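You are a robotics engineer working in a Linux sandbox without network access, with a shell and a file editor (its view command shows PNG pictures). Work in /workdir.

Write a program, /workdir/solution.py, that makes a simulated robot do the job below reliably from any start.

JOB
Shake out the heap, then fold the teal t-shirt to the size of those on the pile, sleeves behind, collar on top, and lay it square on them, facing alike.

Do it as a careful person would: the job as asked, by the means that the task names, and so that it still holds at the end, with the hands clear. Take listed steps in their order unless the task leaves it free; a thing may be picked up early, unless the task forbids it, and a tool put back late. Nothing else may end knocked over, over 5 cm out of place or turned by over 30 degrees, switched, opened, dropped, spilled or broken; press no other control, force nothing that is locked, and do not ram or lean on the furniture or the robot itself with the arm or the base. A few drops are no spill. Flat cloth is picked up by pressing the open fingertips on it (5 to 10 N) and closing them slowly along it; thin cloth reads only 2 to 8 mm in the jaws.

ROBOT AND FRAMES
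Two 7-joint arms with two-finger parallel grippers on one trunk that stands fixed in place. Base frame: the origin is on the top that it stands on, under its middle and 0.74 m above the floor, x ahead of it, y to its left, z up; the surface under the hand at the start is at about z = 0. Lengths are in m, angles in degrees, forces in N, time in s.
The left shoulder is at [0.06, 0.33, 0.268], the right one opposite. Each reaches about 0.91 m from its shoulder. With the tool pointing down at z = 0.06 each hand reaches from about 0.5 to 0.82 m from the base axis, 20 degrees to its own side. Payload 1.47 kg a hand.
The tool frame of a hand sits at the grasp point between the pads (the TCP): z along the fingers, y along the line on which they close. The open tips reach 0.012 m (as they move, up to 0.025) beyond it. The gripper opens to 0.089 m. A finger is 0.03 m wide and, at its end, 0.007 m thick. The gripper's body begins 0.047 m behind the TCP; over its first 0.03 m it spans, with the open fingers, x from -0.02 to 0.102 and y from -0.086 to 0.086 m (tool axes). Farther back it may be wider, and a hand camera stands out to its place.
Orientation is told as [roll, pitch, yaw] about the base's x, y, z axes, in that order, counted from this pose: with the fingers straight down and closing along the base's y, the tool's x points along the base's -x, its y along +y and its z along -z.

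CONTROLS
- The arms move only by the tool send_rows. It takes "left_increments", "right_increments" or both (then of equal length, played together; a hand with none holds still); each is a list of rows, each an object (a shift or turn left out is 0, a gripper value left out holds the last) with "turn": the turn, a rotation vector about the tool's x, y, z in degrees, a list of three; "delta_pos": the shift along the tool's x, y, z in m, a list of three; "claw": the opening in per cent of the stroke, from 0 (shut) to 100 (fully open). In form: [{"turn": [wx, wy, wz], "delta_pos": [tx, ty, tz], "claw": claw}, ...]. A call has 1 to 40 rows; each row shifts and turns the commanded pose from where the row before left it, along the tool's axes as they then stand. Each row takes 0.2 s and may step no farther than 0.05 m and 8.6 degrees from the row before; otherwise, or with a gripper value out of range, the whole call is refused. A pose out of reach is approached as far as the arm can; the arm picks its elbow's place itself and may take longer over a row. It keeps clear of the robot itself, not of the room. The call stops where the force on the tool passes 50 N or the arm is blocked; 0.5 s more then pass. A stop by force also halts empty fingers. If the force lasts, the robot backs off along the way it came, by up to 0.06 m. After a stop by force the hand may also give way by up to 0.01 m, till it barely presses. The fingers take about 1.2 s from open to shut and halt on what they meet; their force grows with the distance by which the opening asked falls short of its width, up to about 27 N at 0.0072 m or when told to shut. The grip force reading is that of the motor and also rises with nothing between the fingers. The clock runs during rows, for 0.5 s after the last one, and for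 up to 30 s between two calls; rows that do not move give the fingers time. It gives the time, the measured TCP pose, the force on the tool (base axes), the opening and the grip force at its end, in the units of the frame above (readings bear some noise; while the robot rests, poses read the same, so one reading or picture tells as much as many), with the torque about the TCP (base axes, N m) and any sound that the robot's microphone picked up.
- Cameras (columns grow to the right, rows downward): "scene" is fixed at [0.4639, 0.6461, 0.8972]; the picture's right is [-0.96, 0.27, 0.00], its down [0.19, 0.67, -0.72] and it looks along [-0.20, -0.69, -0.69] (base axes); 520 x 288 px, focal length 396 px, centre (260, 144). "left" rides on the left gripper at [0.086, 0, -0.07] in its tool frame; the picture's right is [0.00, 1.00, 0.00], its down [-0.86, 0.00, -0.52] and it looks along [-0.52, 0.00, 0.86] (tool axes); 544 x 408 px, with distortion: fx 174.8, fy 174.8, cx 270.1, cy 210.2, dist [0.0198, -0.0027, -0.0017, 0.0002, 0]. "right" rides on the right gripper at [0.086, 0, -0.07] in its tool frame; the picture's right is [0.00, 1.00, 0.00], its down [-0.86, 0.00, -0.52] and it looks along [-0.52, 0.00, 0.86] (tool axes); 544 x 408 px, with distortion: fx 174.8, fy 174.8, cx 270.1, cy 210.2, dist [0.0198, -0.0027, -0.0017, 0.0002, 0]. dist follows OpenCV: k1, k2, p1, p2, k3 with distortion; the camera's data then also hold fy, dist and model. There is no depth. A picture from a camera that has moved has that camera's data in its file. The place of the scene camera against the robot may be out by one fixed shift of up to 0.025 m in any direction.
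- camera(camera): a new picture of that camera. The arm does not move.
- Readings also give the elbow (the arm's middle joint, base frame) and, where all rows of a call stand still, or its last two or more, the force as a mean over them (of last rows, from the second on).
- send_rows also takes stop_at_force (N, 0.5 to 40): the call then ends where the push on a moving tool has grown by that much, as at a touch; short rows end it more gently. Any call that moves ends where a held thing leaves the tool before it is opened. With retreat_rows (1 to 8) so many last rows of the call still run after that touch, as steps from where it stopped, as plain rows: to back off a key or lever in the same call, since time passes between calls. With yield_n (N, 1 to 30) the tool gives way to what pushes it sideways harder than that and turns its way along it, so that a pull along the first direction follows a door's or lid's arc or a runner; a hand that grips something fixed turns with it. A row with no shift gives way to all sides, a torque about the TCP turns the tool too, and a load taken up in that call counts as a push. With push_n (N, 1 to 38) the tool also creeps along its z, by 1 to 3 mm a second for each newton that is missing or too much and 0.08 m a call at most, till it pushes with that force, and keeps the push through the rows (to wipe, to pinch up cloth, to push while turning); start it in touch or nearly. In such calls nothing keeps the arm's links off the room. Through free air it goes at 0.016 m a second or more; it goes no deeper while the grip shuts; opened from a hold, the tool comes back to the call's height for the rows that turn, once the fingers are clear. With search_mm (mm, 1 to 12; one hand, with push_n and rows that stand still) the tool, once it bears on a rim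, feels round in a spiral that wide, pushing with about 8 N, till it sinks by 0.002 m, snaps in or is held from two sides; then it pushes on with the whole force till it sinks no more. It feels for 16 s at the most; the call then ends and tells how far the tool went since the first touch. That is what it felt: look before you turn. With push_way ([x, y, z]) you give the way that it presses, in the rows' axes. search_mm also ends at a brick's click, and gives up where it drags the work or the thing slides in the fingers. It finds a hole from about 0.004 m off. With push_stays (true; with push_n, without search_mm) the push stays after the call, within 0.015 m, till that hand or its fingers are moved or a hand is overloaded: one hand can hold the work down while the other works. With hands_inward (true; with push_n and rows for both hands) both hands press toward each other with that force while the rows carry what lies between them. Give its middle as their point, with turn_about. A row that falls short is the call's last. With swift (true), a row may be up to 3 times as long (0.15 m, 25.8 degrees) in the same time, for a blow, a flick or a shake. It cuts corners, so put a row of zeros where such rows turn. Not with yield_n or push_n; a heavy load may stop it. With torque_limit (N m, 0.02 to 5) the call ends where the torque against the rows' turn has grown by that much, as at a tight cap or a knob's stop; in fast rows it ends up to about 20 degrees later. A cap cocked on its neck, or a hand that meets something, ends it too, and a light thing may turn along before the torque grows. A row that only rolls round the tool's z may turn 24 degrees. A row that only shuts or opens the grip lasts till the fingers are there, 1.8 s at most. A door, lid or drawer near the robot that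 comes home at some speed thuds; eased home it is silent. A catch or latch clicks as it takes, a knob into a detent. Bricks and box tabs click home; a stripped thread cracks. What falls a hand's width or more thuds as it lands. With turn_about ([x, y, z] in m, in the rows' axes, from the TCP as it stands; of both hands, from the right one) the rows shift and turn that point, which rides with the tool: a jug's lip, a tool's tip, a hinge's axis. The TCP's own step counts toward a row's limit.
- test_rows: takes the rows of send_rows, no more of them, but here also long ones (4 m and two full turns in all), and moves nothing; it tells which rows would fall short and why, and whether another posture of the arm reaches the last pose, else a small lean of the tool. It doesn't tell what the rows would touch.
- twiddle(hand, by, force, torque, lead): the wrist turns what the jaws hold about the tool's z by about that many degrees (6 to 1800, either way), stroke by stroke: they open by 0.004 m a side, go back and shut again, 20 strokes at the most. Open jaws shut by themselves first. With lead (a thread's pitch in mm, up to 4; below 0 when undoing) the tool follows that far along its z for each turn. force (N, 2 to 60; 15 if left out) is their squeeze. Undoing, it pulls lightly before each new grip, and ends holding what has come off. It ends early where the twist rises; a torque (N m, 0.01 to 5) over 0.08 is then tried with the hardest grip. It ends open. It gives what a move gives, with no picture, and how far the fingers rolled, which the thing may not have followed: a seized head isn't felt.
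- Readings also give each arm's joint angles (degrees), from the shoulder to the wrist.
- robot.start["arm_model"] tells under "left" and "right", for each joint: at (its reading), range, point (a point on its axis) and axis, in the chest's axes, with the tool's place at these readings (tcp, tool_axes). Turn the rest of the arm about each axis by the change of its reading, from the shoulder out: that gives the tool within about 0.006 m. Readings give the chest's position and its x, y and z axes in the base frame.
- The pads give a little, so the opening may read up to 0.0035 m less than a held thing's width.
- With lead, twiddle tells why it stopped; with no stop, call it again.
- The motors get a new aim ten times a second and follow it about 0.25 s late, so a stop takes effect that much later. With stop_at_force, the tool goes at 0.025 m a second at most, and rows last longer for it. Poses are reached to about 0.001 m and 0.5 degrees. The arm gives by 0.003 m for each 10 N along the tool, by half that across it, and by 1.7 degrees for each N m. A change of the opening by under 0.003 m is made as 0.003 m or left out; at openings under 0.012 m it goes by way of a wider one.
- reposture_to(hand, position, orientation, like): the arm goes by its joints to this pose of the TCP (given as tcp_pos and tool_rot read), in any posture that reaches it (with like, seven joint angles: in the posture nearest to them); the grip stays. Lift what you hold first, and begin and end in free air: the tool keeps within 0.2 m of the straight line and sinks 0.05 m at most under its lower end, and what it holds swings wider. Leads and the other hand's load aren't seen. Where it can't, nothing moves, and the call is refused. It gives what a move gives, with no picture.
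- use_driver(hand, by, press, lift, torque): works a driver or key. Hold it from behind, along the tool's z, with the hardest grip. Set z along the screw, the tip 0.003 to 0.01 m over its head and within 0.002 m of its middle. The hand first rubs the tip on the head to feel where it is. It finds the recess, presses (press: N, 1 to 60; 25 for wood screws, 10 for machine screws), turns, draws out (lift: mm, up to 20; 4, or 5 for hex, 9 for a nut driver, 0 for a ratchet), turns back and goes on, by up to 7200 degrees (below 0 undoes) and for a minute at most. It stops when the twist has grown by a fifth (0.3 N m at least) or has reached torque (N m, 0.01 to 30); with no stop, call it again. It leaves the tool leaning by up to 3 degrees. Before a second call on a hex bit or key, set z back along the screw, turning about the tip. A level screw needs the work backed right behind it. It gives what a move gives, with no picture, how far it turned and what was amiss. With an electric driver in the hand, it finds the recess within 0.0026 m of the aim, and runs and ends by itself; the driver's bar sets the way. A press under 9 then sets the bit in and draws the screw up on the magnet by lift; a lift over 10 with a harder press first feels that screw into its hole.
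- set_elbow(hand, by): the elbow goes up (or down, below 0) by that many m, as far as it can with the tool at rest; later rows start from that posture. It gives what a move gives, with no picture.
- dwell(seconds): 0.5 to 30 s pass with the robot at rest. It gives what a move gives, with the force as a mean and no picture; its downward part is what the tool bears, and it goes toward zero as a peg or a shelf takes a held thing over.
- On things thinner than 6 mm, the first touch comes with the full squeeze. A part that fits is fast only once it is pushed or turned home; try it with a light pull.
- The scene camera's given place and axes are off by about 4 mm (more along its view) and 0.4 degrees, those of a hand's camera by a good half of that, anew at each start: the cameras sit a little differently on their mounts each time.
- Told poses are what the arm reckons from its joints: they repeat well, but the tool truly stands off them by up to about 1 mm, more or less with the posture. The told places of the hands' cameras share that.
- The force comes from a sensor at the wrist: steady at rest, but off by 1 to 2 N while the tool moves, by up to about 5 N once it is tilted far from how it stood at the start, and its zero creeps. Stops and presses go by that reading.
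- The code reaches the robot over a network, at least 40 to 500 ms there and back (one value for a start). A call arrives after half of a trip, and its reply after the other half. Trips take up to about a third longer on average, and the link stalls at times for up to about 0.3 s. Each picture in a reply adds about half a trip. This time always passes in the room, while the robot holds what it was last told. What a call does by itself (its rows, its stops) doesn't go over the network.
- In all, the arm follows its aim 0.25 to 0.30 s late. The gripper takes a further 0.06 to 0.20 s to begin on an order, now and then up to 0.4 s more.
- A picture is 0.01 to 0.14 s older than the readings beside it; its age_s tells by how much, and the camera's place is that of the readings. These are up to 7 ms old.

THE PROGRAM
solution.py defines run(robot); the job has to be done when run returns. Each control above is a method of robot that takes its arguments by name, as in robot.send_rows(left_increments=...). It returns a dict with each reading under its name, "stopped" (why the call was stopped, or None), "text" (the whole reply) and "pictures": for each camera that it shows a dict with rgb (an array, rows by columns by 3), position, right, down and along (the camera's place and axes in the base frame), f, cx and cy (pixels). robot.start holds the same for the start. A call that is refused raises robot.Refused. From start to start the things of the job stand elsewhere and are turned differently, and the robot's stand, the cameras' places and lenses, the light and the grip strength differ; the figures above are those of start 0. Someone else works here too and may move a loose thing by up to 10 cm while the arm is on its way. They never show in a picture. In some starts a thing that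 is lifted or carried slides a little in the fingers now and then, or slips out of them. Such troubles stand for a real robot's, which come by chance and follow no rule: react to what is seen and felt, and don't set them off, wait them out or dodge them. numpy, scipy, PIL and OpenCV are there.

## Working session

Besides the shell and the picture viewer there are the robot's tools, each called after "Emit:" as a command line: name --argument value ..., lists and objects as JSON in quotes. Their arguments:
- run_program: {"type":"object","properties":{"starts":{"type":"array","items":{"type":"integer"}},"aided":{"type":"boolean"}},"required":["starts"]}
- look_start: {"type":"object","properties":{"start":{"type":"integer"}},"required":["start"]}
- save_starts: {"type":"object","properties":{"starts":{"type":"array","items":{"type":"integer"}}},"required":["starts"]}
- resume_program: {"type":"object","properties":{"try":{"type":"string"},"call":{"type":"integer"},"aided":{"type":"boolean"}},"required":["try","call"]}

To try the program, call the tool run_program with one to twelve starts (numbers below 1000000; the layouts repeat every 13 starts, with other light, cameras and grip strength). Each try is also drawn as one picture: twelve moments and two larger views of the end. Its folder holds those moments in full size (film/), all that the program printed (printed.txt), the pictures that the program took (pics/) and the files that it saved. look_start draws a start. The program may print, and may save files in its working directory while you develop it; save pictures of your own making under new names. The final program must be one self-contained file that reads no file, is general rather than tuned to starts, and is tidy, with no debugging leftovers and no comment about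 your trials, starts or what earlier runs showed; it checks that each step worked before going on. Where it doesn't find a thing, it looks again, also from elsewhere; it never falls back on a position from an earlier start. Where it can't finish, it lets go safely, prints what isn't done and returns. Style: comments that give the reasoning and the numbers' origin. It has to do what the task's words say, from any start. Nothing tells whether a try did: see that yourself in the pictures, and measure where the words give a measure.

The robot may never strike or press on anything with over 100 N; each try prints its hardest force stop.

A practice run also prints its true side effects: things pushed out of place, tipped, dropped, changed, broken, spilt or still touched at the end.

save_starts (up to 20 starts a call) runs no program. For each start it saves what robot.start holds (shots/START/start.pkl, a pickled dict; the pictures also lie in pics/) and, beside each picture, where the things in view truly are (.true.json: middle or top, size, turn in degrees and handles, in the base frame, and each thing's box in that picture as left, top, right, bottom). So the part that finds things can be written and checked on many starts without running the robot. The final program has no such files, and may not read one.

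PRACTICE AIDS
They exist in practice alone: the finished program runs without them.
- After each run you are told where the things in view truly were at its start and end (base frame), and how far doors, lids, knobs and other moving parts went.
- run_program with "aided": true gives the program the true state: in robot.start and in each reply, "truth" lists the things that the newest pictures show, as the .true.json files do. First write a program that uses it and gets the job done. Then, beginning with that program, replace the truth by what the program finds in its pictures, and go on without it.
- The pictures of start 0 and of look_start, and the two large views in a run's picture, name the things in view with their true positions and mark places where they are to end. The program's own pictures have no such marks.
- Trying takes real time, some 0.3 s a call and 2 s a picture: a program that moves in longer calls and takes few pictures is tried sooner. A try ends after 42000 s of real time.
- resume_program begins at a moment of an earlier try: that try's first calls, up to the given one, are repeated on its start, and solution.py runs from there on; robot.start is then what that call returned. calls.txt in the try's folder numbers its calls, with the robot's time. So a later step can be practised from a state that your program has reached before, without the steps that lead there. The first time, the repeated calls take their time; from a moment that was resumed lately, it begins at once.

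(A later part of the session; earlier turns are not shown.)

```bash
cd /workdir/dev; cat src/c_body.py
```

```text
# ---------------------------------------------------------------- moving the arms

def subdivide(waypoints, step, turn):
    """Poses along waypoints (... by m by 6), at most step m and turn degrees apart.

    All leading entries share the number of poses, so that two hands stay in time."""
    legs = np.diff(waypoints, axis=-2)
    need = np.maximum(np.linalg.norm(legs[..., :3], axis=-1) / step,
                      (np.abs(legs[..., 3]) + np.linalg.norm(legs[..., 4:], axis=-1)) / turn)
    counts = np.ceil(need.reshape(-1, need.shape[-1]).max(0) - 1e-6).astype(int)
    counts[-1] = max(counts[-1], 1)
    return np.concatenate([waypoints[..., i, None, :] + legs[..., i, None, :] * (np.arange(1, n + 1) / n)[:, None]
                           for i, n in enumerate(counts) if n], axis=-2)


def nearest(balls_a, balls_b):
    """Least gap between two arms' balls; leading axes broadcast."""
    squares = ((balls_a ** 2).sum(-1)[..., :, None] + (balls_b ** 2).sum(-1)[..., None, :]
               - 2 * balls_a @ balls_b.swapaxes(-1, -2))
    return (np.sqrt(np.maximum(squares, 0)) - Arm.WIDE_RADII[:, None] - Arm.WIDE_RADII).min((-1, -2))


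class Step:
    """One stretch of a hand's route: its choices and their drawbacks, in seconds.

    A route may begin with a fresh step, which brings an empty hand from anywhere, and from above,
    to one of the poses in choices (n by 6). In other steps (n by waypoints by 6) the hand turns
    evenly to the last waypoint's yaw and lean, which count from its bearing as it took the
    cloth. Waypoints that are places alone (n by waypoints by 3) leave the bearing as it is."""

    def __init__(self, choices, costs=0.0):
        self.choices = np.asarray(choices, float)
        self.costs = np.broadcast_to(costs, len(self.choices))
        self.fresh = self.choices.ndim == 2


STAY = Step(np.zeros((1, 0, 3)))
CLEAR = 0.09      # the height at which empty fingers travel, above the heap and the pile

# For each step the waypoints by hand; the least margin on the way; the cost; the postures in
# which fresh steps begin; and the balls of all postures on the way.
Plan = namedtuple("Plan", "legs margin cost starts swept")


class Routes:
    """The routes of one hand that are still in the running, step by step."""

    def __init__(self, body, hand):
        self.body, self.hand, self.arm = body, hand, body.arms[hand]
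        self.now = body.margins(hand, body.joints(hand))[0]
        self.begin(body.joints(hand)[None], body.aim[hand][None], body.taken_at[hand][None], np.zeros(1))

    def begin(self, q, poses, taken, cost):
        self.start, self.q, self.last, self.taken, self.cost = q, q, poses, taken, cost
        self.margin = np.ones(len(q))
        self.balls = np.zeros((len(q), 0, len(Arm.RADII), 3), np.float32)
        self.waypoints = []

    def worth_trying(self, poses):
        """Which poses leave the wrist, 0.27 m behind the fingertips, in reach and free."""
        wrists = poses[:, :3] - 0.27 * pose_axes(poses)[:, :, 2]
        reach = np.linalg.norm(wrists - self.arm.points[0], axis=1)
        room = np.minimum.reduce([self.body.room.clearance(wrists, 0.045), reach - 0.17, 0.74 - reach])
        return room >= min(0, room.max() - 0.01)

    def descents(self, step):
        """Begins anew above each choice of a fresh step, with the elbow swung three ways: it
        creeps to one side as the hand goes on, and may have to set off from the other."""
        worth = self.worth_trying(step.choices)
        ends, costs = (np.repeat(a[worth], 3, 0) for a in (step.choices, step.costs))
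        rolls = np.tile(np.radians([0, -40, 40]), worth.sum())
        over = ends.copy()
        over[:, 2] = np.maximum(over[:, 2], CLEAR)
        q = self.arm.reach(over, rolls)
        travel = np.abs(q - self.body.joints(self.hand))
        # With the upper arm upright the robot cannot set its roll, which then moves no elbow.
        unsure = travel[:, 2] * np.exp(-(q[:, 1] / 0.12) ** 2)
        self.now = self.body.WANTED_MARGIN
        self.begin(q, over, ends, 0.5 * travel.max(1) + np.abs(rolls) + 10 * unsure)
        return np.stack([over, ends], 1), np.arange(len(q)), costs

    def ways(self, step):
        """Every route continued by every choice, from its last pose on; whose continuation
        each is, and what the choice costs."""
        if step.fresh:
            return self.descents(step)
        parent, choice = np.divmod(np.arange(len(self.q) * len(step.choices)), len(step.choices))
        last, ends = self.last[parent], step.choices[choice]
        ways = np.repeat(last[:, None], 1 + ends.shape[1], 1)
        ways[:, 1:, :3] = ends[..., :3]
        if ends.shape[2] == 6:
            taken, end = self.taken[parent], ends[:, -1]
            end = pose_from(end[:, :3], pose_axes(end) @ TOOL_DOWN @ pose_axes(taken), end[:, 3] + taken[:, 3])
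            ways[..., 3:] = np.linspace(last[:, 3:], end[:, 3:], ways.shape[1], axis=1)
        worth = self.worth_trying(ways[:, -1])
        return ways[worth], parent[worth], step.costs[choice[worth]]

    def extend(self, ways, parent, cost, paths, partner=None, standing=None):
        """Keeps the best continuations. partner is the path of the other hand's fingers where
        that hand moves too, standing the other arm's balls where it has to stay as it is."""
        body = self.body
        q, nimble = self.arm.follow(self.q[parent], paths)
        margin, balls = body.margins(self.hand, q)
        short = np.linalg.norm(balls[..., -1, :] + TIP * pose_axes(paths)[..., 2] - paths[..., :3], axis=-1)
        margin = np.minimum(margin, 0.03 - 5 * short)
        # A hand in a tight spot may leave it: the shortfall is forgiven at first, unless it grows.
        fade = body.fade(self.balls.shape[1] + np.arange(paths.shape[1]))
        margin = margin + max(0, body.WANTED_MARGIN - self.now) * fade * (margin > self.now - 0.001)
        if standing is not None:
            margin = np.minimum(margin, nearest(balls, standing))
        margin = margin.min(1)
        # Joint travel stands for time. Near a singular posture the joints race and the real
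        # arm may go another way than foreseen, so such routes are made dear.
        travel = np.abs(np.diff(np.concatenate([self.q[parent, None], q], 1), axis=1)).max(2).sum(1)
        cost = (cost + self.cost[parent] + body.penalty(margin) + travel / 1.5
                + 12 * np.maximum(0, 1 - nimble.min(1) / 0.035) ** 2 + 4 * (q[..., 5].min(1) < 0))
        if partner is not None:
            # Two hands that each keep to their side of the middle between them cannot meet.
            apart = paths[..., :3] - partner
            apart /= np.linalg.norm(apart, axis=-1, keepdims=True) + 1e-9
            near = balls[:, :, Arm.WRIST:] - (paths[..., None, :3] + partner[:, None]) / 2
            side = (np.einsum("ntbi,nti->ntb", near, apart) - Arm.RADII[Arm.WRIST:]).min((1, 2))
            cost += 30 * np.maximum(0, 0.01 - side)
        # A beginning that looks dear now may be the only one that can go on, so the best few are
        # kept for each swing of the elbow and each third of the last joint's range.
        order = np.argsort(cost)
        order = order[cost[order] < cost[order[0]] + 50]
        family = np.round(self.start[parent[order]][:, [2, 6]] / np.radians([40, 120])) @ [1, 3]
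        keep = np.concatenate([order[family == f][:18 // len(set(family))] for f in set(family)])
        keep = keep[np.argsort(cost[keep])]
        old = parent[keep]
        self.waypoints = [w[old] for w in self.waypoints] + [ways[keep, 1:]]
        self.balls = np.concatenate([self.balls[old], balls[keep]], 1)
        self.margin = np.minimum(self.margin[old], margin[keep])
        self.start, self.taken = self.start[old], self.taken[old]
        self.q, self.last, self.cost = q[keep, -1], ways[keep, -1], cost[keep]


class Body:
    """The two arms: absolute poses, routes that are checked against the room, and pictures."""

    WANTED_MARGIN = 0.025    # more clearance than this earns a route nothing
    LEAST_MARGIN = 0.002

    def __init__(self, robot, room):
        self.robot, self.room = robot, room
        self.reading = dict(robot.start)
        chest = np.array(robot.start["chest position"])
        self.arms = {h: Arm(robot.start["arm_model"][h], chest) for h in HANDS}
        self.aim = {h: self.measured(h) for h in HANDS}
        self.taken_at = dict(self.aim)
        self.holding = set()
        # The postures of rest, turned every way that the room allows, and their balls.
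        turns = np.radians(np.arange(-105, 106, 15))
        q = np.repeat(Arm.RESTS, len(turns), 0)
        q[:, 0] = np.tile(turns, len(Arm.RESTS))
        self.rests = {}
        for hand in HANDS:
            margin, balls = self.margins(hand, q)
            self.rests[hand] = q[margin > 0.01], balls[margin > 0.01]

    def measured(self, hand, near_yaw=0.0):
        turn = Rotation.from_euler("xyz", self.reading[hand + "_tool_rot"], degrees=True)
        axes = turn.as_matrix() @ TOOL_DOWN
        return pose_from(self.reading[hand + "_tcp_pos"] + TIP * axes[:, 2], axes, near_yaw)

    def joints(self, hand):
        return np.radians(self.reading[hand + "_joint angles"])

    def balls(self, hand):
        return self.arms[hand].balls(self.joints(hand))

    def gap(self, hand):
        return self.reading[hand + "_finger_gap"]

    def force(self, hand):
        return np.array(self.reading[hand + "_wrist_force"])

    def picture(self, camera):
        return self.robot.camera(camera=camera)["pictures"][camera]

    # ---- checking routes

    def margins(self, hand, q):
        """The room that postures q leave, and their balls.

        Nearness to a joint's limit counts as lack of room, too: 1 degree as 2 mm."""
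        arm = self.arms[hand]
        balls = arm.balls(q)
        spare = np.degrees(np.minimum(q - arm.limits[:, 0], arm.limits[:, 1] - q))
        spare[..., 3] = np.minimum(spare[..., 3], np.degrees(q[..., 3]) - 30)   # a stretched elbow

        def from_column(base):
            return from_segment(balls, [*base, 0], [*base, 0.30]) - 0.068 - Arm.RADII

        # The fingers (the last ball) are meant to touch the table.
        gaps = [self.room.clearance(balls, Arm.RADII)[..., 1:], (balls[..., 2] - Arm.RADII + 0.01)[..., :-1],
                from_column(arm.base)[..., Arm.WRIST:], from_column(self.arms[OTHER[hand]].base) - 0.012,
                0.002 * (spare - 4)]
        return np.minimum.reduce([g.min(-1) for g in gaps]), balls

    def penalty(self, margin):
        return (100 * np.maximum(0, self.WANTED_MARGIN - margin)
                + (margin < self.LEAST_MARGIN) * (100 - 1000 * margin))

    @staticmethod
    def fade(index):
        return np.clip(1.3 - 0.3 * index, 0, 1)

    def search(self, steps):
        """The best Plan through steps (by hand: a list for one, or two lists of equal length)."""
        hands = list(steps)
        routes = [Routes(self, h) for h in hands]
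        for pair in zip(*steps.values()):
            ways, parents, costs = zip(*(r.ways(step) for r, step in zip(routes, pair)))
            longest = max(2, *(w.shape[1] for w in ways))
            ways = [np.pad(w, [(0, 0), (0, longest - w.shape[1]), (0, 0)], "edge") for w in ways]
            both = np.concatenate(ways)
            paths = subdivide(both, 0.06, 22)
            if any(step.fresh for step in pair):
                paths = np.concatenate([both[:, :1], paths], 1)
            paths = np.split(paths, [len(ways[0])])
            for i, hand in enumerate(hands):
                # An idle, empty hand is not looked at here: it will make way.
                other = ({"partner": paths[1 - i][..., :3].mean(0)} if len(hands) == 2
                         else {"standing": self.balls(OTHER[hand])} if OTHER[hand] in self.holding else {})
                routes[i].extend(ways[i], parents[i], costs[i], paths[i], **other)
        if len(hands) == 1:
            # An idle arm needs some posture of rest that is clear of the whole route.
            idle = self.rests[OTHER[hands[0]]][1]
            between = np.array([nearest(balls[:, None], idle).min(0).max() for balls in routes[0].balls])
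            between += OTHER[hands[0]] in self.holding
            total = routes[0].cost + self.penalty(between)
            picks = [np.argmin(total)]
            margin, cost = min(routes[0].margin[picks[0]], between[picks[0]]), total.min()
        else:
            a, b = routes
            between = np.array([nearest(balls, b.balls).min(1) for balls in a.balls])
            total = a.cost[:, None] + b.cost + self.penalty(between)
            picks = np.unravel_index(np.argmin(total), total.shape)
            margin, cost = min(a.margin[picks[0]], b.margin[picks[1]], between[picks]), total[picks]
        chosen = list(zip(hands, routes, picks))
        legs = [{h: r.waypoints[k][i] for h, r, i in chosen} for k in range(len(routes[0].waypoints))]
        return Plan(legs, margin, cost, {h: r.start[i] for h, r, i in chosen if steps[h][0].fresh},
                    np.concatenate([r.balls[i] for _, r, i in chosen]))

    def plan(self, steps, what):
        """As search, but fails where even the best route has no room."""
        plan = self.search(steps)
        if plan.margin < self.LEAST_MARGIN:
            raise Failure(f"the arms have no room for {what}")
        return plan

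    # ---- taking empty hands from posture to posture

    def joint_way(self, hand, start, goal, other):
        """Postures that lead on straight lines from start to goal, past the other arm's balls;
        None where none are found."""
        def margins(q):
            margin, balls = self.margins(hand, q)
            over_cloth = (balls[..., 2] - Arm.RADII)[..., Arm.WRIST:].min(-1) - 0.05
            return np.minimum.reduce([margin, over_cloth, nearest(balls, other)])

        if nearest(self.arms[hand].balls(goal), other) < self.LEAST_MARGIN:
            return None
        direct = margins(np.linspace(start, goal, 25))
        # The way cannot be roomier than its ends.
        tight = max(0, self.WANTED_MARGIN - min(direct[0], direct[-1]))
        if direct.min() > min(0.012, self.WANTED_MARGIN - tight - 0.002):
            return [goal]
        # Otherwise two postures on the way are drawn in toward a rest, and shaken up.
        chance = np.random.default_rng(0)
        for count, shaking in ((300, 0.12), (900, 0.4)):
            shares = np.sort(chance.random((count, 2, 1)), 1) + chance.normal(0, 0.25, (count, 1, 7))
            via = start + np.clip(shares, 0, 1) * (goal - start)
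            rests = Arm.RESTS[chance.integers(len(Arm.RESTS), size=(count, 1))]
            drawn_in = np.minimum(1, 1.5 * chance.random((count, 2, 1))) * [0, 1, 0, 1, 1, 1, 0]
            via += (rests - via) * drawn_in + chance.normal(0, shaking, (count, 1, 7))
            ways = np.concatenate([np.tile(start, (count, 1, 1)), via, np.tile(goal, (count, 1, 1))], 1)
            margin = margins(np.linspace(ways[:, :-1], ways[:, 1:], 10, axis=2)).min((1, 2))
            good = margin > min(self.LEAST_MARGIN, self.WANTED_MARGIN - tight - 0.001)
            if good.any():
                cost = np.abs(np.diff(ways, axis=1)).max(2).sum(1) + 3 * self.penalty(margin + tight)
                return list(ways[good][np.argmin(cost[good]), 1:])
        return None

    def rest(self, hand, avoid):
        """A posture of rest that is easy to get to and well clear of the arms in avoid (their balls)."""
        now = self.joints(hand)
        q = np.vstack([self.rests[hand][0], self.rests[hand][0] + [0, 0, 0, 0, 0, 0, now[6] / 2]])
        margin, balls = self.margins(hand, np.linspace(now, q, 7))
        apart = nearest(balls[-1, :, None], avoid).min(1)
        return q[np.argmin(np.abs(q - now).max(1) + self.penalty(np.minimum(margin[-1], apart))
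                           + 30 * np.maximum(0, 0.08 - apart) + 2 * (margin.min(0) < 0.012))]

    def begin(self, plan):
        """Takes the arms to where plan begins, and an idle arm out of its way."""
        now = {h: self.joints(h) for h in HANDS}
        goals = {**now, **plan.starts}
        free = [h for h in HANDS if h not in self.holding]
        rests = {}
        for hand in free:
            other = OTHER[hand]
            coming = self.arms[other].balls(np.linspace(now[other], goals[other], 8))
            idle = hand not in plan.legs[0]
            rests[hand] = self.rest(hand, np.concatenate([coming, plan.swept]) if idle else coming)
            if idle and nearest(np.concatenate([coming, plan.swept]), self.balls(hand)).min() < 0.05:
                goals[hand] = rests[hand]
        orders = [[(h, goals[h]), (OTHER[h], goals[OTHER[h]])] for h in HANDS]
        orders += [[(h, rests[h]), (OTHER[h], goals[OTHER[h]]), (h, goals[h])] for h in free]
        found = []
        for order in orders:
            at, moves = dict(now), []
            for hand, goal in order:
                other = self.arms[OTHER[hand]].balls(at[OTHER[hand]])
                way = self.joint_way(hand, at[hand], goal, other) if goal is not at[hand] else []
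                if way is None:
                    break
                at[hand], moves = goal, moves + [(hand, q) for q in way]
            else:
                found.append(moves)
                if len(moves) <= 3:
                    break
        if not found:
            raise Failure("the arms are in each other's way")
        for hand, q in min(found, key=len):
            self.reposture(hand, q)
        for hand in plan.starts:
            self.aim[hand] = self.measured(hand, plan.legs[0][hand][-1, 3])

    def reposture(self, hand, q, halvings=2):
        tip, tool = (a[0] for a in self.arms[hand].forward(q[None])[:2])
        try:
            reply = self.robot.reposture_to(
                hand=hand, position=(tip - TIP * tool[:, 2]).tolist(), like=np.degrees(q).tolist(),
                orientation=Rotation.from_matrix(tool @ TOOL_DOWN).as_euler("xyz", degrees=True).tolist())
        except self.robot.Refused as refusal:
            # The robot refuses a swing that strays far from the straight line; its halves stray less.
            if not halvings:
                raise Failure(str(refusal)) from None
            for part in ((self.joints(hand) + q) / 2, q):
                self.reposture(hand, part, halvings - 1)
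            return
        self.reading.update(reply)
        self.aim[hand] = self.measured(hand)
        if reply["stopped"]:
            raise Failure(reply["stopped"])

    # ---- sending rows

    def send(self, paths, openings=None, **options):
        """Plays poses, one a row. openings maps a hand to one opening in m, or one for each row."""
        count = len(next(iter(paths.values())))
        for first in range(0, count, 40):
            rows = {}
            for hand, path in paths.items():
                poses = np.vstack([self.aim[hand], path[first:first + 40]])
                back = pose_axes(poses).swapaxes(1, 2)
                tcp = poses[:, :3] - TIP * back[:, 2]
                shifts = (back[:-1] @ np.diff(tcp, axis=0)[..., None])[..., 0]
                turns = Rotation.from_matrix(back[:-1] @ back[1:].swapaxes(1, 2)).as_rotvec(degrees=True)
                rows[hand] = [{"delta_pos": s.tolist(), "turn": t.tolist()} for s, t in zip(shifts, turns)]
                if openings and hand in openings:
                    for row, opening in zip(rows[hand], np.broadcast_to(openings[hand], count)[first:]):
                        row["claw"] = float(np.clip(100 * opening / STROKE, 0, 100))
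                self.aim[hand] = poses[-1]
            reply = self.robot.send_rows(**{h + "_increments": r for h, r in rows.items()}, **options)
            self.reading.update(reply)
            stopped = reply["stopped"]
            for hand in paths:
                now = self.measured(hand, self.aim[hand][3])
                short = np.linalg.norm((now - self.aim[hand])[:3])
                if short > 0.02 and "push_n" not in options:
                    stopped = stopped or f"the {hand} hand fell short of its goal"
                # Under load the arm gives way, so there the pose asked for is the better guess.
                if stopped or "push_n" in options or short > 0.01 or np.linalg.norm(self.force(hand)) < 3:
                    self.aim[hand] = now
            if stopped:
                return stopped
        return None

    def move(self, legs, openings=None, speed=0.22, rest=0, **options):
        """Goes through the waypoints of legs at speed (m/s), then stands still for rest rows."""
        hands = list(legs[0])
        ways = {h: self.aim[h][None] for h in hands}
        for leg in legs:
            count = len(next(iter(leg.values())))
            ways = {h: np.vstack([way, leg[h] if h in leg else way[[-1] * count]]) for h, way in ways.items()}
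        ways = np.array(list(ways.values()))
        swift = speed > 0.225
        # A row lasts 0.2 s, and may turn by 8.6 degrees (a swift one by 25.8).
        paths = subdivide(ways, speed * 0.2, 20 if swift else 8.2)
        if swift:
            # Half steps at both ends, so that the hand sets off and arrives gently.
            first, last = (ways[:, :1] + paths[:, :1]) / 2, paths[:, -1:]
            before = paths[:, -2:-1] if paths.shape[1] > 1 else first
            paths = np.concatenate([first, paths[:, :-1], (before + last) / 2, last], 1)
            options["swift"] = True
        paths = np.concatenate([paths] + [paths[:, -1:]] * rest, 1)
        return self.send(dict(zip(hands, paths)), openings, **options)

    def go(self, legs, openings=None, **options):
        """As move, for moves that nothing should stop."""
        stopped = self.move(legs, openings, **options)
        if stopped:
            raise Failure(stopped)

    def grip(self, openings):
        """Only opens or shuts; such a row lasts till the fingers are there."""
        self.send({h: self.aim[h][None] for h in openings}, openings)
```

```bash
cd /workdir/dev; cat src/d_sight.py src/e_steps.py src/f_shirt.py src/g_pile.py
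```

```text
# ---------------------------------------------------------------- seeing the table from above

CELL = 0.002                                # the size of a cell of the top view, about one pixel
CAMERA_PLACE = np.array([0.086, 0, -0.095])  # a hand camera from the fingertips, and its axes
CAMERA_AXES = np.array([[0, 1, 0], [-0.856, 0, -0.517], [-0.517, 0, 0.856]])


def tealness(rgb):
    """Green over red: about 0.7 on the shirts, in light and shade, and under 0.2 on all else."""
    rgb = cv2.GaussianBlur(rgb, (0, 0), 0.7).astype(np.float32)
    return (rgb[..., 1] - rgb[..., 0]) / (rgb[..., 1] + 8)


def warmth(rgb):
    """Red over blue: about 0.8 on the print, 0.45 on the wooden board, near 0 on the table."""
    rgb = cv2.GaussianBlur(rgb, (0, 0), 0.7).astype(np.float32)
    return (rgb[..., 0] - rgb[..., 2]) / (rgb[..., 0] + 8)


def covered_by_arms(picture, balls, radii):
    mask = np.zeros(picture["rgb"].shape[:2], np.uint8)
    ring = np.stack([np.cos(np.arange(12) * np.pi / 6), np.sin(np.arange(12) * np.pi / 6)], 1)
    for centre, radius in zip(balls, radii):
        ray = centre - picture["position"]
        if ray @ picture["along"] < 0.2 * np.linalg.norm(ray):
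            continue
        side = unit(np.cross(ray, picture["down"]))
        u, v, _ = project(picture, centre + radius * ring @ [side, unit(np.cross(ray, side))])
        outline = np.clip(np.stack([u, v], 1), -2000, 2000).astype(np.int32)
        cv2.fillPoly(mask, [cv2.convexHull(outline)], 1)
    return mask > 0


class TopView:
    """Pictures laid onto a level plane. Rows run away from the wall, columns to the right."""

    def __init__(self, room, shots, height=0.004):
        self.room = room
        self.shots = shots
        self.origin = np.array([-0.03, -0.08])     # depth and run of the first cell
        depth, run = np.meshgrid(np.arange(-0.03, room.DEPTH + 0.06, CELL),
                                 np.arange(-0.08, room.LENGTH + 0.02, CELL), indexing="ij")
        self.xy = room.place(depth[..., None], run[..., None])
        points = np.dstack([self.xy, np.full(depth.shape, height)])
        self.rgb = np.zeros(depth.shape + (3,), np.uint8)
        self.teal = np.zeros(depth.shape, np.float32)
        self.warm = np.zeros(depth.shape, np.float32)
        self.least_teal = np.full(depth.shape, 9, np.float32)
        best = np.zeros(depth.shape)
        for picture, hidden in shots:
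            rgb, seen = sample(picture, picture["rgb"], points, hidden)
            teal = tealness(rgb)
            # Each cell is taken from the picture that looks down on it most steeply.
            rays = picture["position"] - points
            steep = seen * rays[..., 2] / np.linalg.norm(rays, axis=2)
            use = steep > best
            best = np.maximum(best, steep)
            self.rgb[use], self.teal[use], self.warm[use] = rgb[use], teal[use], warmth(rgb)[use]
            self.least_teal[seen] = np.minimum(self.least_teal, np.maximum(teal, warmth(rgb) - 0.2))[seen]
        self.seen = best > 0
        self.least_teal[~self.seen] = 0

    def cell(self, xy):
        """Row and column (not rounded) of base frame points."""
        return (np.stack([self.room.depth(xy), self.room.run(xy)], -1) - self.origin) / CELL

    def at(self, image, xy):
        rc = np.rint(self.cell(xy)).astype(int)
        return image[np.clip(rc[..., 0], 0, image.shape[0] - 1), np.clip(rc[..., 1], 0, image.shape[1] - 1)]

    def cloth_parts(self, without=False):
        """The patches of cloth, the largest first, each with the share of wood around it."""
        labels, count = ndimage.label(ndimage.binary_opening((self.least_teal > 0.33) & ~np.asarray(without)))
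        bare = self.seen & (self.teal < 0.25)
        wood = self.warm > np.median(self.warm[bare]) + 0.17
        sizes = np.bincount(labels.ravel(), minlength=count + 1)[1:] * CELL ** 2
        parts = []
        for k in np.argsort(-sizes)[:np.sum(sizes > 0.006)]:
            mask = ndimage.binary_fill_holes(labels == k + 1)
            ring = ndimage.binary_dilation(mask, iterations=6) & ~mask & bare
            parts.append((mask, wood[ring].sum() / max(ring.sum(), 1)))
        return parts


class Eyes:
    """Takes the hand cameras to where they see a stretch of the table."""

    def __init__(self, body):
        self.body = body
        self.lens = {h: body.robot.start["pictures"][h] for h in HANDS}
        self.blind = {h: own_gripper(self.lens[h]) for h in HANDS}

    def shot(self, hand):
        """A picture, and the pixels in it that the robot itself covers."""
        picture = self.body.picture(hand)
        own = Arm.WRIST
        balls = np.vstack([self.body.balls(OTHER[hand]), self.body.balls(hand)[:own]])
        radii = np.concatenate([Arm.RADII, Arm.RADII[:own]]) + 0.005
        return picture, self.blind[hand] | covered_by_arms(picture, balls, radii)

    def viewpoints(self, hand, points, centres, heights=(0.30, 0.37)):
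        """A step to poses with the camera over one of centres, dearer the more of points it misses."""
        goals = np.array([pose(c, z, yaw, -tilt * direction(yaw))
                          for c in centres for z in heights for tilt in (0, 14, 28)
                          for yaw in self.body.room.angle + np.arange(-180, 180, 45)])
        axes = pose_axes(goals)
        cameras = goals[:, :3].copy()
        goals[:, :3] -= axes @ CAMERA_PLACE
        targets = np.column_stack([points, np.zeros(len(points))])
        costs = []
        for camera, tool in zip(cameras, axes):
            right, down, along = CAMERA_AXES @ tool.T
            u, v, seen = project({**self.lens[hand], "position": camera, "right": right,
                                  "down": down, "along": along}, targets)
            seen[seen] = ~self.blind[hand][v[seen].astype(int), u[seen].astype(int)]
            slant = np.linalg.norm(targets[:, :2] - camera[:2], axis=1) / camera[2]
            costs.append(25 * (1 - seen.mean()) + 3 * slant.mean())
        # The arm may not be able to turn the hand every way, so the best of each yaw are kept.
        order = (np.argsort(np.reshape(costs, (-1, 8)), axis=0)[:12] * 8 + np.arange(8)).ravel()
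        return Step(goals[order], np.array(costs)[order])


# ---------------------------------------------------------------- steps that routes are made of

def leans(*sizes):
    return np.array([(0, 0)] + [size * direction(d) for size in sizes for d in range(0, 360, 45)])


HIGH_LEANS = leans(25, 45, 65, 85)     # under the shelf a raised hand has to lie nearly level
LOW_LEANS = leans(15, 30, 45, 60)


def pitches(way, sizes, sideways=(0,)):
    """Leans toward way (below 0: away from it), which turn held cloth about its own edge."""
    return np.array([size * way + side * across(way) for size in sizes for side in sideways])


def through(points, turn=0.0, twists=(0,), choices=HIGH_LEANS, weight=1.0, liked=(0, 0)):
    """A step through points that ends turned by turn and any of twists, with any lean in choices."""
    ends = np.array([[turn + twist, *lean] for twist in twists for lean in choices])
    ways = np.zeros((len(ends), len(points), 6))
    ways[..., :3], ways[..., 3:] = points, ends[:, None]
    costs = np.abs(ends[:, 0] - turn) + np.linalg.norm(ends[:, 1:] - liked, axis=1)
    return Step(ways, weight * costs / 60)


def arc(start, end, height, count=6):
    """Points on an arch from start to end (each x, y, z) that rises by height."""
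    angles = np.pi * np.arange(1, count + 1) / count
    points = start + (np.asarray(end) - start) * (1 - np.cos(angles))[:, None] / 2
    points[:, 2] += height * np.sin(angles)
    return points


class Pinch:
    """A place to pinch cloth. The fingers stand open along the line out, around middle.

    They meet at point. With one_sided, that is where the inner finger stands, and the outer one
    sweeps the cloth's edge up to it, so that the rest of the cloth is not drawn along."""

    HOVER = 0.007

    def __init__(self, middle, out, opening=0.034, one_sided=False, twists=(0,), lean=(0, 0), surface=0.003):
        self.middle, self.out, self.opening = np.asarray(middle, float), unit(out), opening
        self.reach = opening / 2 if one_sided else 0.0
        self.point = self.middle - self.reach * self.out
        self.twists, self.lean, self.surface = twists, lean, surface

    def approach(self):
        """A step to just over the cloth.

        The hand may tilt about the closing line only, so that both fingers touch alike; their
        lower corners, 0.012 m from the middle, then come first."""
        ways, costs = [], []
        for twist in self.twists:
            for yaw in heading(self.out) + twist + np.array([-90, 90]):
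                for tilt in (0, -12, 12, -24, 24, -36, 36):
                    z = self.surface + self.HOVER + 0.012 * abs(np.sin(np.radians(tilt)))
                    ways.append(pose(self.middle, z, yaw, tilt * direction(yaw)))
                    costs.append(np.sum((ways[-1][4:] - self.lean) ** 2) / 18 ** 2 + abs(twist) / 20)
        return Step(ways, costs)


class TurnOver:
    """Lays a hanging shirt down toward the wall, which turns it over.

    start is the depth at which the hands begin, pitch how far the fingers should point toward
    the wall at the end, and way gives the stretches of a hand's way as depths and heights."""

    END, pitch, speed = 0.06, 0, 0.18

    def __init__(self, hanging):
        self.hanging, self.start = hanging, self.END + hanging + 0.01

    def way(self, hand, start):
        # The hands go a little farther than they sink, which draws the cloth smooth.
        touch = min(self.hanging - 0.09, start - self.END - 0.04)
        return [[(self.END + z + 0.015, z) for z in (touch, 0.11)], [(self.END, 0.012)]]


class DoubleBack:
    """Lays down the lower side of a shirt that hangs from its other crease, doubles back, and lays
    the rest on top. The side that hangs from the hands comes to lie beneath as well."""

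    GRIP = 0.015      # so much of the crease is within the jaws
    pitch, speed = 35, 0.12

    def __init__(self, half_widths):
        self.half, self.CENTRE = half_widths, V["centre"]
        self.start = self.CENTRE + 0.09

    def way(self, hand, start):
        half = self.half[hand]
        far, near, height = self.CENTRE - half + V["lead"], self.CENTRE + half - self.GRIP, 2 * half - self.GRIP
        return [[(far + 0.13, height + 0.13)], [(far - V["over"], height - V["over"])],
                [(near - 0.03 - V["low"], 0.045)], [(near, 0.015)]]


# ---------------------------------------------------------------- the shirt's shape

class Outline:
    """The outline of the flat shirt, as measured in top views: x across from its middle, y down
    from the collar's tips. Each stretch is named after the part that it bounds."""

    HALF = [("collar", 0, 0.012), ("collar", 0.033, 0.009), ("collar", 0.052, 0.0),
            ("shoulder", 0.066, 0.013), ("sleeve", 0.136, 0.042), ("sleeve", 0.195, 0.072),
            ("sleeve", 0.247, 0.106), ("sleeve", 0.203, 0.188), ("side", 0.163, 0.180),
            ("side", 0.154, 0.26), ("hem", 0.150, 0.42), (None, 0, 0.42)]
    LENGTH, HALF_WIDTH = 0.42, 0.152
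    PRINT = 0.135        # y of the print on the chest

    def __init__(self):
        points, normals, names = [], [], []
        for (name, *a), (_, *b) in zip(self.HALF, self.HALF[1:]):
            step = np.subtract(b, a)
            count = max(1, round(np.linalg.norm(step) / 0.008))
            points += [a + step * (k + 0.5) / count for k in range(count)]
            normals += [-across(unit(step))] * count
            names += [name] * count
        self.points = np.vstack([points, np.multiply(points, [-1, 1])])
        self.normals = np.vstack([normals, np.multiply(normals, [-1, 1])])
        self.names = np.array(names * 2)

    def top_edge(self, x):
        """y of the shoulder line at x."""
        return np.interp(abs(x), *np.array([p[1:] for p in self.HALF[:7]]).T)


OUTLINE = Outline()


class Frame:
    """Axes on the table for a flat thing: y runs along down, x a quarter turn to its right.

    So on a shirt that lies face down, x points to its wearer's left."""

    def __init__(self, origin, down):
        self.origin, self.down = np.asarray(origin, float), unit(down)
        self.side = -across(self.down)

    def at(self, x, y):
        return self.origin + np.multiply.outer(x, self.side) + np.multiply.outer(y, self.down)

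    def local(self, points):
        return (points - self.origin) @ np.array([self.side, self.down]).T


# The shirt's frame; the sign of x on the side that was matched; how well the outline meets the
# rim in all (0 to 1), and for each part of that side.
Match = namedtuple("Match", "frame side score parts")


class Cloth:
    """The shirt's silhouette in a top view."""

    def __init__(self, view, mask):
        self.view, self.mask = view, mask
        self.points = view.xy[mask]
        self.area = mask.sum() * CELL ** 2
        self.centre = self.points.mean(0)
        coloured = view.xy[mask & (view.warm > 0.5)]
        self.print = coloured.mean(0) if len(coloured) * CELL ** 2 > 4e-5 else None
        inside, outside = ndimage.distance_transform_edt(mask), ndimage.distance_transform_edt(~mask)
        self.distance = ndimage.gaussian_filter((outside - inside + mask - 0.5) * CELL, 1.0)
        by_depth, by_run = np.gradient(ndimage.gaussian_filter(self.distance, 1.5), CELL)
        self.outward = -by_depth[..., None] * view.room.ahead - by_run[..., None] * view.room.left
        self.rim = mask & (inside < 1.2)

    def tip_near(self, point, inset):
        """Where to pinch the tip at a point of the rim, and the way that it points. The place
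        lies inset within the rim, if the tip is wide enough, so that both fingers stand on cloth."""
        away = np.linalg.norm(self.points - point, axis=1)
        fit = np.minimum(-self.distance[self.mask], inset) - 0.2 * away - (away > away.min() + 2 * inset)
        return self.points[np.argmax(fit)], unit(point - self.points[away < away.min() + 0.07].mean(0))

    def nearest(self, point):
        return self.points[np.argmin(np.linalg.norm(self.points - point, axis=1))]

    def farthest(self, way):
        reach = self.points @ way
        return self.points[reach > reach.max() - 0.004].mean(0)

    def edge(self, point, out, within=0.05):
        """Where the cloth ends on the line through point along out, over a finger's width."""
        along, beside = ((self.points - point) @ np.array([out, across(out)]).T).T
        near = (np.abs(along) < within)
        ends = [along[near & (np.abs(beside - b) < 0.004)].max(initial=-within) for b in (-0.01, 0, 0.01)]
        return point + out * np.median(ends)

    def sharpest(self, count=6):
        """Points of the rim with the least cloth around them: most often sleeves and corners."""
        around = ndimage.gaussian_filter(self.mask.astype(np.float32), 0.022 / CELL)[self.rim]
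        found = []
        for point in self.view.xy[self.rim][np.argsort(around)]:
            if len(found) < count and all(np.linalg.norm(point - other) > 0.05 for other in found):
                found.append(point)
        return found

    def agreement(self, placings, slack):
        """How well each point of the outline meets the rim (0 to 1), for placings (n by 3: the
        collar's place and the heading toward the hem)."""
        down = direction(placings[:, 2]).T
        axes = np.stack([-across(down.T).T, down], 1)
        points = placings[:, None, :2] + OUTLINE.points @ axes
        facing = (self.view.at(self.outward, points) * (OUTLINE.normals @ axes)).sum(-1)
        return np.exp(-(self.view.at(self.distance, points) / slack) ** 2) * np.clip((facing - 0.6) / 0.3, 0, 1)

    def match(self):
        """The side of the shirt that lies flattest."""
        return max((self.match_side(side) for side in (-1, 1)), key=lambda match: match.score)

    def match_side(self, side):
        """Lays the outline on the silhouette so that most of one side meets the rim. Collar,
        shoulder and sleeve count most, as folds may mimic the straight parts."""
        own = OUTLINE.points[:, 0] * side > 0
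        weights = {"collar": (2, 2), "shoulder": (1, 2), "sleeve": (0.3, 1.5), "side": (0, 0.7), "hem": (0.3, 0.7)}
        weight = np.array([weights[name][int(mine)] for name, mine in zip(OUTLINE.names, own)])
        rim, outward = self.view.xy[self.rim][::3], self.outward[self.rim][::3]
        facing = np.degrees(np.arctan2(outward[:, 1], outward[:, 0]))
        # The middles of collar and cuff are tried at each point of the rim.
        placings = []
        for mark in ([0, 0.012], [side * 0.225, 0.147]):
            k = np.argmin(np.linalg.norm(OUTLINE.points - mark, axis=1))
            for turn in range(-20, 21, 5):
                down = facing + turn + 90 - heading(OUTLINE.normals[k])
                offset = OUTLINE.points[k, 0] * direction(down - 90) + OUTLINE.points[k, 1] * direction(down)
                placings.append(np.column_stack([rim - offset.T, down]))
        placings = np.vstack(placings)
        steps = np.stack(np.meshgrid(*[[-1, 0, 1]] * 3), -1).reshape(-1, 3) * [1, 1, 250]
        for keep, step, slack in ((60, 0.006, 0.014), (30, 0.004, 0.011), (10, 0.002, 0.009), (4, 0.001, 0.009)):
            best = placings[np.argsort(self.agreement(placings, slack) @ weight)[-keep:]]
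            placings = (best[:, None] + step * steps).reshape(-1, 3)
        best = placings[np.argmax(self.agreement(placings, 0.009) @ weight)]
        meets = self.agreement(best[None], 0.012)[0]
        return Match(Frame(best[:2], direction(best[2])), side, meets @ weight / weight.sum(),
                     {name: meets[(OUTLINE.names == name) & own].mean() for name in weights})

    def flap_on_top(self, match):
        """The direction of the crease, where the shirt is folded from the matched corner of its
        hem to the other sleeve and the hem's part lies on top; else None."""
        frame, side = match.frame, match.side
        if self.view.at(self.mask, frame.at(-side * 0.06, 0.37)):
            return None
        tip, armpit = self.farthest(unit(frame.down + 0.7 * side * frame.side)), frame.at(-side * 0.158, 0.15)
        beyond = side * across(unit(tip - armpit))
        first, second = (self.edge(armpit + share * (tip - armpit), beyond, 0.08) for share in (0.2, 0.75))
        crease = unit(second - first)
        # The flap's side seam then casts a thin shadow, which is sought within 0.04 m of its place.
        shifts, along = np.arange(-0.04, 0.041, 0.002), np.linspace(0, 1, 30)
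        x = -side * (OUTLINE.HALF_WIDTH + shifts[:, None, None] * (1 - along) + shifts[:, None] * along)
        light = np.log(self.view.rgb[..., 1] + 5.0)
        before, on, after = (self.view.at(light, first + mirrored(frame.at(x + off, 0.23 + 0.14 * along) - first, crease))
                             for off in (-0.005, 0, 0.005))
        # It darkens the cloth by 5 to 12 per cent; smooth cloth varies by under 2.
        return crease if np.percentile((before + after) / 2 - on, 30, axis=-1).max() > 0.035 else None


# ---------------------------------------------------------------- the pile

def rectangle(points):
    """Middle, direction of the longer side, width and length of the least rectangle round points."""
    middle, (a, b), angle = cv2.minAreaRect(points.astype(np.float32))
    return np.array(middle), direction(angle + 90 * (b > a)), min(a, b) + CELL, max(a, b) + CELL


def crossing(starts, ends):
    """The point nearest to some lines."""
    flats = [np.eye(3) - np.outer(unit(b - a), unit(b - a)) for a, b in zip(starts, ends)]
    return np.linalg.solve(sum(flats), sum(flat @ a for flat, a in zip(flats, starts)))


class Pile:
    """The folded shirts on their board. The frame starts in the middle of the collar's end."""

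    BOARD = 0.02      # how far the board stands out around them

    def __init__(self, room, shots):
        """From two pictures, the first taken from straight above, where no side of it shows."""
        prints = []
        for shot in shots:
            view, mask = self.patch(room, shot, 0.05)
            spot = mask & ndimage.binary_erosion(view.warm > 0.55)
            if spot.sum() * CELL ** 2 < 3e-4:
                raise Failure("the print on the pile's top shirt was not seen")
            prints.append(above(view.xy[spot].mean(0), 0.05))
        kite = crossing([picture["position"] for picture, _ in shots], prints)
        self.top = kite[2]
        # The top shirt is widest about half its thickness below its top.
        view, mask = self.patch(room, shots[0], self.top - 0.012)
        self.middle, along, self.width, self.length = rectangle(view.xy[mask])
        whole = view.seen[ndimage.binary_dilation(mask, iterations=2) & ~mask].mean() > 0.93
        if not (whole and 0.015 < self.top < 0.15 and mask.sum() * CELL ** 2 > 0.85 * self.width * self.length):
            note("bad pile", view=view, whole=whole, top=self.top, w=self.width, l=self.length, a=mask.sum() * CELL ** 2)
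            raise Failure("the pile was not seen whole")
        # The print lies on the chest, beyond the middle as seen from the collar.
        down = along * np.sign((kite[:2] - self.middle) @ along)
        self.frame = Frame(self.middle - down * self.length / 2, down)

    @staticmethod
    def patch(room, shot, height):
        view = TopView(room, [shot], height)
        on_wood = [mask for mask, wood in view.cloth_parts() if wood > 0.2]
        if not on_wood:
            raise Failure("the pile was not found")
        return view, on_wood[0]

    def outside(self, points):
        """How far points lie outside it, seen from above."""
        beyond = np.abs(self.frame.local(points[..., :2]) - [0, self.length / 2]) - [self.width / 2, self.length / 2]
        return np.linalg.norm(np.maximum(beyond, 0), axis=-1)

    def distance(self, points):
        return np.hypot(self.outside(points), np.maximum(points[..., 2] - self.top, 0))

    def corners(self):
        return self.frame.at(np.array([-1, 1, 1, -1]) * self.width / 2, np.array([0, 0, 1, 1]) * self.length)
```

```bash
cd /workdir/dev; cat dbg.py mkh.py var1.py build.sh all.sh ed.py; cat sm.py vs.py big.py ph.py
```

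```text
# ======== development logging (not part of the final program)
import time as _time, pickle as _pickle
from PIL import Image as _Image
_T0=_time.time()
_LOG=[None]; _R=[None]
def print(*a):
    if _LOG[0] is None: _LOG[0]=open('log.txt','w')
    _LOG[0].write(' '.join(str(x) for x in a)+'\n'); _LOG[0].flush()
class Logged:
    def __init__(s,robot):
        s.r=robot; s.start=robot.start; s.Refused=robot.Refused; s.n=0; s.truth=robot.start.get('truth'); s.clock=0; _R[0]=s; s.job=None
    def __getattr__(s,name):
        f=getattr(s.r,name)
        def call(**kw):
            if _time.time()-_T0>V.get('limit',1e9)+(900 if s.job and getattr(s.job,'down',None) is not None else 0): raise SystemExit('time limit')
            try: r=f(**kw)
            except s.Refused as e: print('REFUSED',name,str(e)[:150]); raise
            s.n+=1
            if r.get('truth'): s.truth=r['truth']
            if name=='camera': return r
            s.clock=r.get('clock')
            line=f"[{s.n}] t={r.get('clock')} real={_time.time()-_T0:.0f}"+(' repost' if name=='reposture_to' else '')
            for h in HANDS:
                if h+'_increments' in kw or kw.get('hand')==h:
                    line+=f" | {h[0].upper()} {_tab(r[h+'_tcp_pos'])} F{r[h+'_wrist_force']} g{r[h+'_finger_gap']*1000:.1f}"
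            if r.get('stopped'): line+=' STOP '+r['stopped'][:110]
            for k in r:
                if 'joints allow' not in k and 'hardest' not in k and not k.startswith(('left_','right_','chest','stopped')) and k not in('text','pictures','clock','truth'): line+=' ## %s: %s'%(k[:50],str(r[k])[:70])
            print(line)
            with open('state.txt','a') as fh: fh.write(repr({'n':s.n,'kw':kw,**{k:v for k,v in r.items() if k not in('text','pictures')}})+'\n')
            return r
        return call
    def shirt(s):
        for t in s.truth or []:
            if t['name']=='teal t-shirt': return t
def _tab(p):
    j=_R[0].job
    return '(%.3f %.3f %.3f)'%((j.room.depth(p),j.room.run(p),p[2]) if j else tuple(p))
_NV=[0]
def _fmt(v):
    if isinstance(v,(float,np.floating)): return '%.3f'%v
    if isinstance(v,Pile): return 'mid %s w%.3f l%.3f top%.3f yaw%.1f'%(v.middle.round(3),v.width,v.length,v.top,heading(-v.frame.down)-90)
    if isinstance(v,Frame): return _tab([*v.origin,0])+' %.1f'%wrap(heading(v.down)-_R[0].job.room.angle)
    if isinstance(v,Match): return _fmt(v.frame)+' side%d s%.2f '%(v.side,v.score)+' '.join('%.2f'%x for x in v.parts.values())
    if isinstance(v,Cloth): return 'A%.3f print%d'%(v.area,v.print is not None)
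    if isinstance(v,dict) and ('collar',1) in v: return ' '.join('%s %.2f %.2f'%(k[:4],v[k,-1],v[k,1]) for k in('collar','shoulder','sleeve','side','hem'))
    return str(v)
def note(tag,view=None,photos=False,**more):
    robot=_R[0]; t=robot.shirt()
    line='    '+tag+' '+' '.join(f'{k}={_fmt(v)}' for k,v in more.items())
    if tag=='plan': line+=' cpu %.0f'%_time.process_time()
    if t and (not more or view): line+=' | h '+' '.join(_tab(c) for c in t['own_corners'])+' n '+_tab(t['neck'])+f" open {t['lies_open']} top {t['top_z']}"
    if view is not None or (photos and V.get('photos')):
        _NV[0]+=1; name=f"v{_NV[0]:02d}_{tag.replace(' ','_')}"; line+=' -> '+name
    print(line)
    if view is not None:
        im=view.rgb.copy(); pt=lambda m:tuple(int(round(x)) for x in view.cell(np.asarray(m)[:2])[::-1])
        if t:
            for k,c in enumerate(t['own_corners']+[t['neck']]): cv2.putText(im,'hhssn'[k],np.add(pt(c),(-3,3)),0,0.35,(255,255,0),1)
        _Image.fromarray(im).save(name+'.png')
        _pickle.dump({'shots':view.shots,'corner':view.room.corner,'angle':view.room.angle,'truth':t,'all':robot.truth},open(name+'.pkl','wb'))
    elif photos and V.get('photos'):
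        ims=[robot.camera(camera=c)['pictures'][c]['rgb'] for c in ('left','right','scene')]
        _Image.fromarray(np.hstack([np.pad(i,[(0,408-min(408,i.shape[0])),(0,0),(0,0)])[:408] for i in ims])).save(name+'.jpg',quality=92)
"""mkh.py variants.py -> harness.py (picks the variant by the layout's pile position)"""
import sys,pickle
P=pickle.load(open('/workdir/dev/piles.pkl','rb'))
open('/workdir/dev/harness.py','w').write(open(sys.argv[1]).read()+'''
_PILES=%r
def run(robot):
    L=Logged(robot)
    key=robot.start['left_joint angles']+robot.start['right_joint angles']
    i=min(_PILES,key=lambda k:np.abs(np.subtract(_PILES[k],key)).sum())
    V.update(COMMON); V.update(VARIANTS.get(i,{})); print('layout',i,V)
    try:
        L.job=Job(L); L.job.run()
    except (Failure,SystemExit) as f:
        print('END',f)
    except Exception:
        import traceback; print('CRASH',traceback.format_exc())
'''%{i:(lambda s:list(s['left_joint angles'])+list(s['right_joint angles']))(pickle.load(open(f'/workdir/shots/{i}/start.pkl','rb'))) for i in range(13)})

COMMON=dict(photos=True,limit=5000)
_K=('carry','opening','press','over','low','lead','taper','pitch')
VARIANTS={i:dict(zip(_K,v)) for i,v in {
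0:('ridge',.06,8,.02,.06,0,.008,30),
1:('fold',.06,8,.02,.03,0,.008,30),
2:('ridge',.085,8,.0,.0,0,.008,45),
3:('side',.06,8,.02,.03,0,.008,30),
4:('ridge',.04,8,.04,.06,0,.008,30),
11:('fold',.06,8,.0,.03,0,.008,45),
6:('ridge',.06,9,.02,.0,0,.008,15),
7:('ridge',.04,8,.02,.03,0,.015,30),
8:('side',.06,8,.04,.06,0,.015,30),
9:('fold',.06,8,.02,.03,0,.015,30),
10:('ridge',.085,8,.02,.06,0,.015,30),
12:('side',.06,8,.01,.0,0,.015,30),
}.items()}
#!/bin/bash
# build.sh exp.py : sources + debug + experiment -> solution.py
cd /workdir/dev; cat src/*.py dbg.py "$@" > ../solution.py
#!/bin/bash
cd /workdir/dev; export OMP_NUM_THREADS=1 OPENBLAS_NUM_THREADS=1
python3 fake2.py 0 1 2 3 4 5 6 > /tmp/a.txt 2>&1 & python3 fake2.py 7 8 9 10 11 12 > /tmp/b.txt 2>&1; wait; cat /tmp/a.txt /tmp/b.txt | cut -c1-${W:-260}
def sub(p,a,b,n=1):
    p={'A':'src/a_geometry.py','B':'src/b_pictures.py','C':'src/c_body.py','D':'src/d_sight.py','E':'src/e_steps.py','F':'src/f_shirt.py','G':'src/g_pile.py','H':'src/h_job.py'}.get(p,p)
    s=open(p).read(); assert s.count(a)>=1,(p,a); open(p,'w').write(s.replace(a,b) if n==0 else s.replace(a,b,n))
"""sm.py NNN : one-line story of each run"""
import sys,glob,re
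for f in sorted(glob.glob('/workdir/runs/%s*/log.txt'%sys.argv[1]),key=lambda f:int(f.split('start')[1].split('/')[0])):
    o=[]; L=open(f).read().split('\n'); real=0;t=0
    for l in L:
        s=l.strip()
        if s.startswith('['):
            real=re.search(r'real=(\d+)',s).group(1); t=re.search(r't=(\d+)',s).group(1)
            if 'STOP' in s and 'force on' not in s: o.append('STOP(%s)'%s.split('STOP')[1][:45])
            if '##' in s and 'hardest' not in s.split('##')[1]: o.append('##'+s.split('##')[1][:30])
        elif s.startswith('length'): o.append('L'+s.split('=')[1][1:4])
        elif s.startswith('match'): m=re.search(r'A0(\.\d+) print(\d).* s0(\.\d+)',s); o.append('M%s/%s%s'%(m[1],m[3],'p'*int(m[2])))
        elif s.startswith('stretched'): o.append('S'+s.split('=')[1][1:4])
        elif s.startswith(('folded','on pile')): o.append(s.split('|')[0].replace('folded ','').split('->')[0].strip().upper())
        elif s.startswith('flap top=True'): o.append('flap')
        elif 'lay=DoubleBack' in s: o.append('TRICK')
        elif s.startswith('measure'): o.append('[%s]'%'x'.join(re.findall(r'=0(\.\d+)',s)))
        elif s.startswith(('MISSED','FAILED','END','CRASH','REFUSED','no pile')): o.append(s.replace('why=the ','')[:60])
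    print(f.split('/')[-2][9:],'t',t,'real',real,':',' '.join(o))
"""vs.py NNN tag [starts]: prints the last view file after each line with tag (before the next plan/match/measure)"""
import sys,glob,re
def views(run,tag,before=False):
    L=open(run+'/log.txt').read().split('\n'); out=[]; prev=None
    for i,l in enumerate(L):
        if l.strip().startswith('view'): prev=l.split('-> ')[1]
        if re.search(tag,l):
            v=None
            for m in L[i+1:]:
                m=m.strip()
                if m.startswith('view'): v=m.split('-> ')[1]
                elif v and m.startswith(('match','measure','length','plan')): break
            if v: out+=[run+'/'+x+'.png' for x in ([prev,v] if before else [v])]
    return out
if __name__=='__main__':
    runs=sorted(glob.glob('/workdir/runs/%s*'%sys.argv[1]),key=lambda f:int(f.split('start')[1]))
    print(' '.join(f for r in runs for f in views(r,sys.argv[2],len(sys.argv)>3)))
import fake,pickle,sys,numpy as np,cv2
from PIL import Image
G=fake.load()
def view(f,height=0.004):
    D=pickle.load(open(f,'rb')); room=G['Room'](D['corner'],D['angle']); return G['TopView'](room,D['shots'],height),D
if __name__=='__main__':
    a=sys.argv[1:]; cols=2; px=.0008; size=(.44,.58); z=.003
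    while a[0].startswith('-'):
        if a[0]=='-c': cols=int(a[1])
        if a[0]=='-p': px=float(a[1])
        if a[0]=='-s': size=eval(a[1])
        if a[0]=='-z': z=float(a[1])
        a=a[2:]
    ims=[]
    for f in a:
        f=f.replace('/workdir/runs/','').replace('../runs/','').replace('.png','').replace('.pkl','')
        v,D=view('../runs/'+f+'.pkl',z); room=v.room
        parts=v.cloth_parts(); want=[m for m,w in parts if (w>0.2)==(z>0.03)] or [m for m,w in parts]
        xy=v.xy[want[0]] if want else v.xy[100:101,200]; cd,cr=[(q.min()+q.max())/2 for q in (room.depth(xy),room.run(xy))]
        d,r=np.meshgrid(cd+px*(np.arange(int(size[0]/px))-size[0]/px/2),cr+px*(np.arange(int(size[1]/px))-size[1]/px/2),indexing='ij'); P=np.dstack([room.place(d[...,None],r[...,None]),np.full(d.shape,z)])
        im=np.zeros(d.shape+(3,),np.uint8); best=np.zeros(d.shape)
        for p,h in D['shots']:
            rgb,seen=G['sample'](p,p['rgb'],P,h); ray=p['position']-P; s=seen*ray[...,2]/np.linalg.norm(ray,axis=2); im[s>best]=rgb[s>best]; best=np.maximum(best,s)
        t=G['tealness'](im)>.4; gain=170/max(60,np.median(im[...,1][t])) if t.any() else 1.5
        im=np.clip(im*gain,0,255).astype(np.uint8)
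        for x in np.arange(0,size[1],.05): cv2.line(im,(int(x/px),0),(int(x/px),6),(255,0,0))
        cv2.putText(im,f.replace('_start','/').replace('_view',''),(3,im.shape[0]-4),0,.4,(200,0,0),1)
        ims.append(im)
    while len(ims)%cols: ims.append(ims[0]*0)
    Image.fromarray(np.vstack([np.hstack(ims[i:i+cols]) for i in range(0,len(ims),cols)])).save('m.png')
"""ph.py [-c cols] [-w width] cam(l,r,s) globs..."""
import sys,glob
from PIL import Image,ImageDraw
import numpy as np
a=sys.argv[1:]; cols=4; w=400
while a[0].startswith('-'):
    if a[0]=='-c': cols=int(a[1])
    if a[0]=='-w': w=int(a[1])
    a=a[2:]
ims=[]
for g in a[1:]:
    cams=a[0]
    if ':' in g: g,cams=g.split(':')
    for f in sorted(glob.glob('/workdir/runs/'+g+'*.jpg'))[-1:]:
        I=Image.open(f)
        for c in cams:
            k='lrs'.index(c); i=I.crop((544*k,0,min(I.width,544*(k+1)) if k<2 else I.width,408 if k<2 else 300))
            i=Image.fromarray((255*(np.asarray(i)/255.)**.75).astype(np.uint8)).resize((w,int(i.height*w/i.width)),Image.LANCZOS)
            ImageDraw.Draw(i).text((3,3),f[14:-4].replace('_start','/'),fill=(255,255,0)); ims.append(i)
h=max(i.height for i in ims); W=Image.new('RGB',(w*min(cols,len(ims)),h*((len(ims)+cols-1)//cols)))
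for k,i in enumerate(ims): W.paste(i,((k%cols)*w,(k//cols)*h))
W.save('/workdir/dev/m.png')
```

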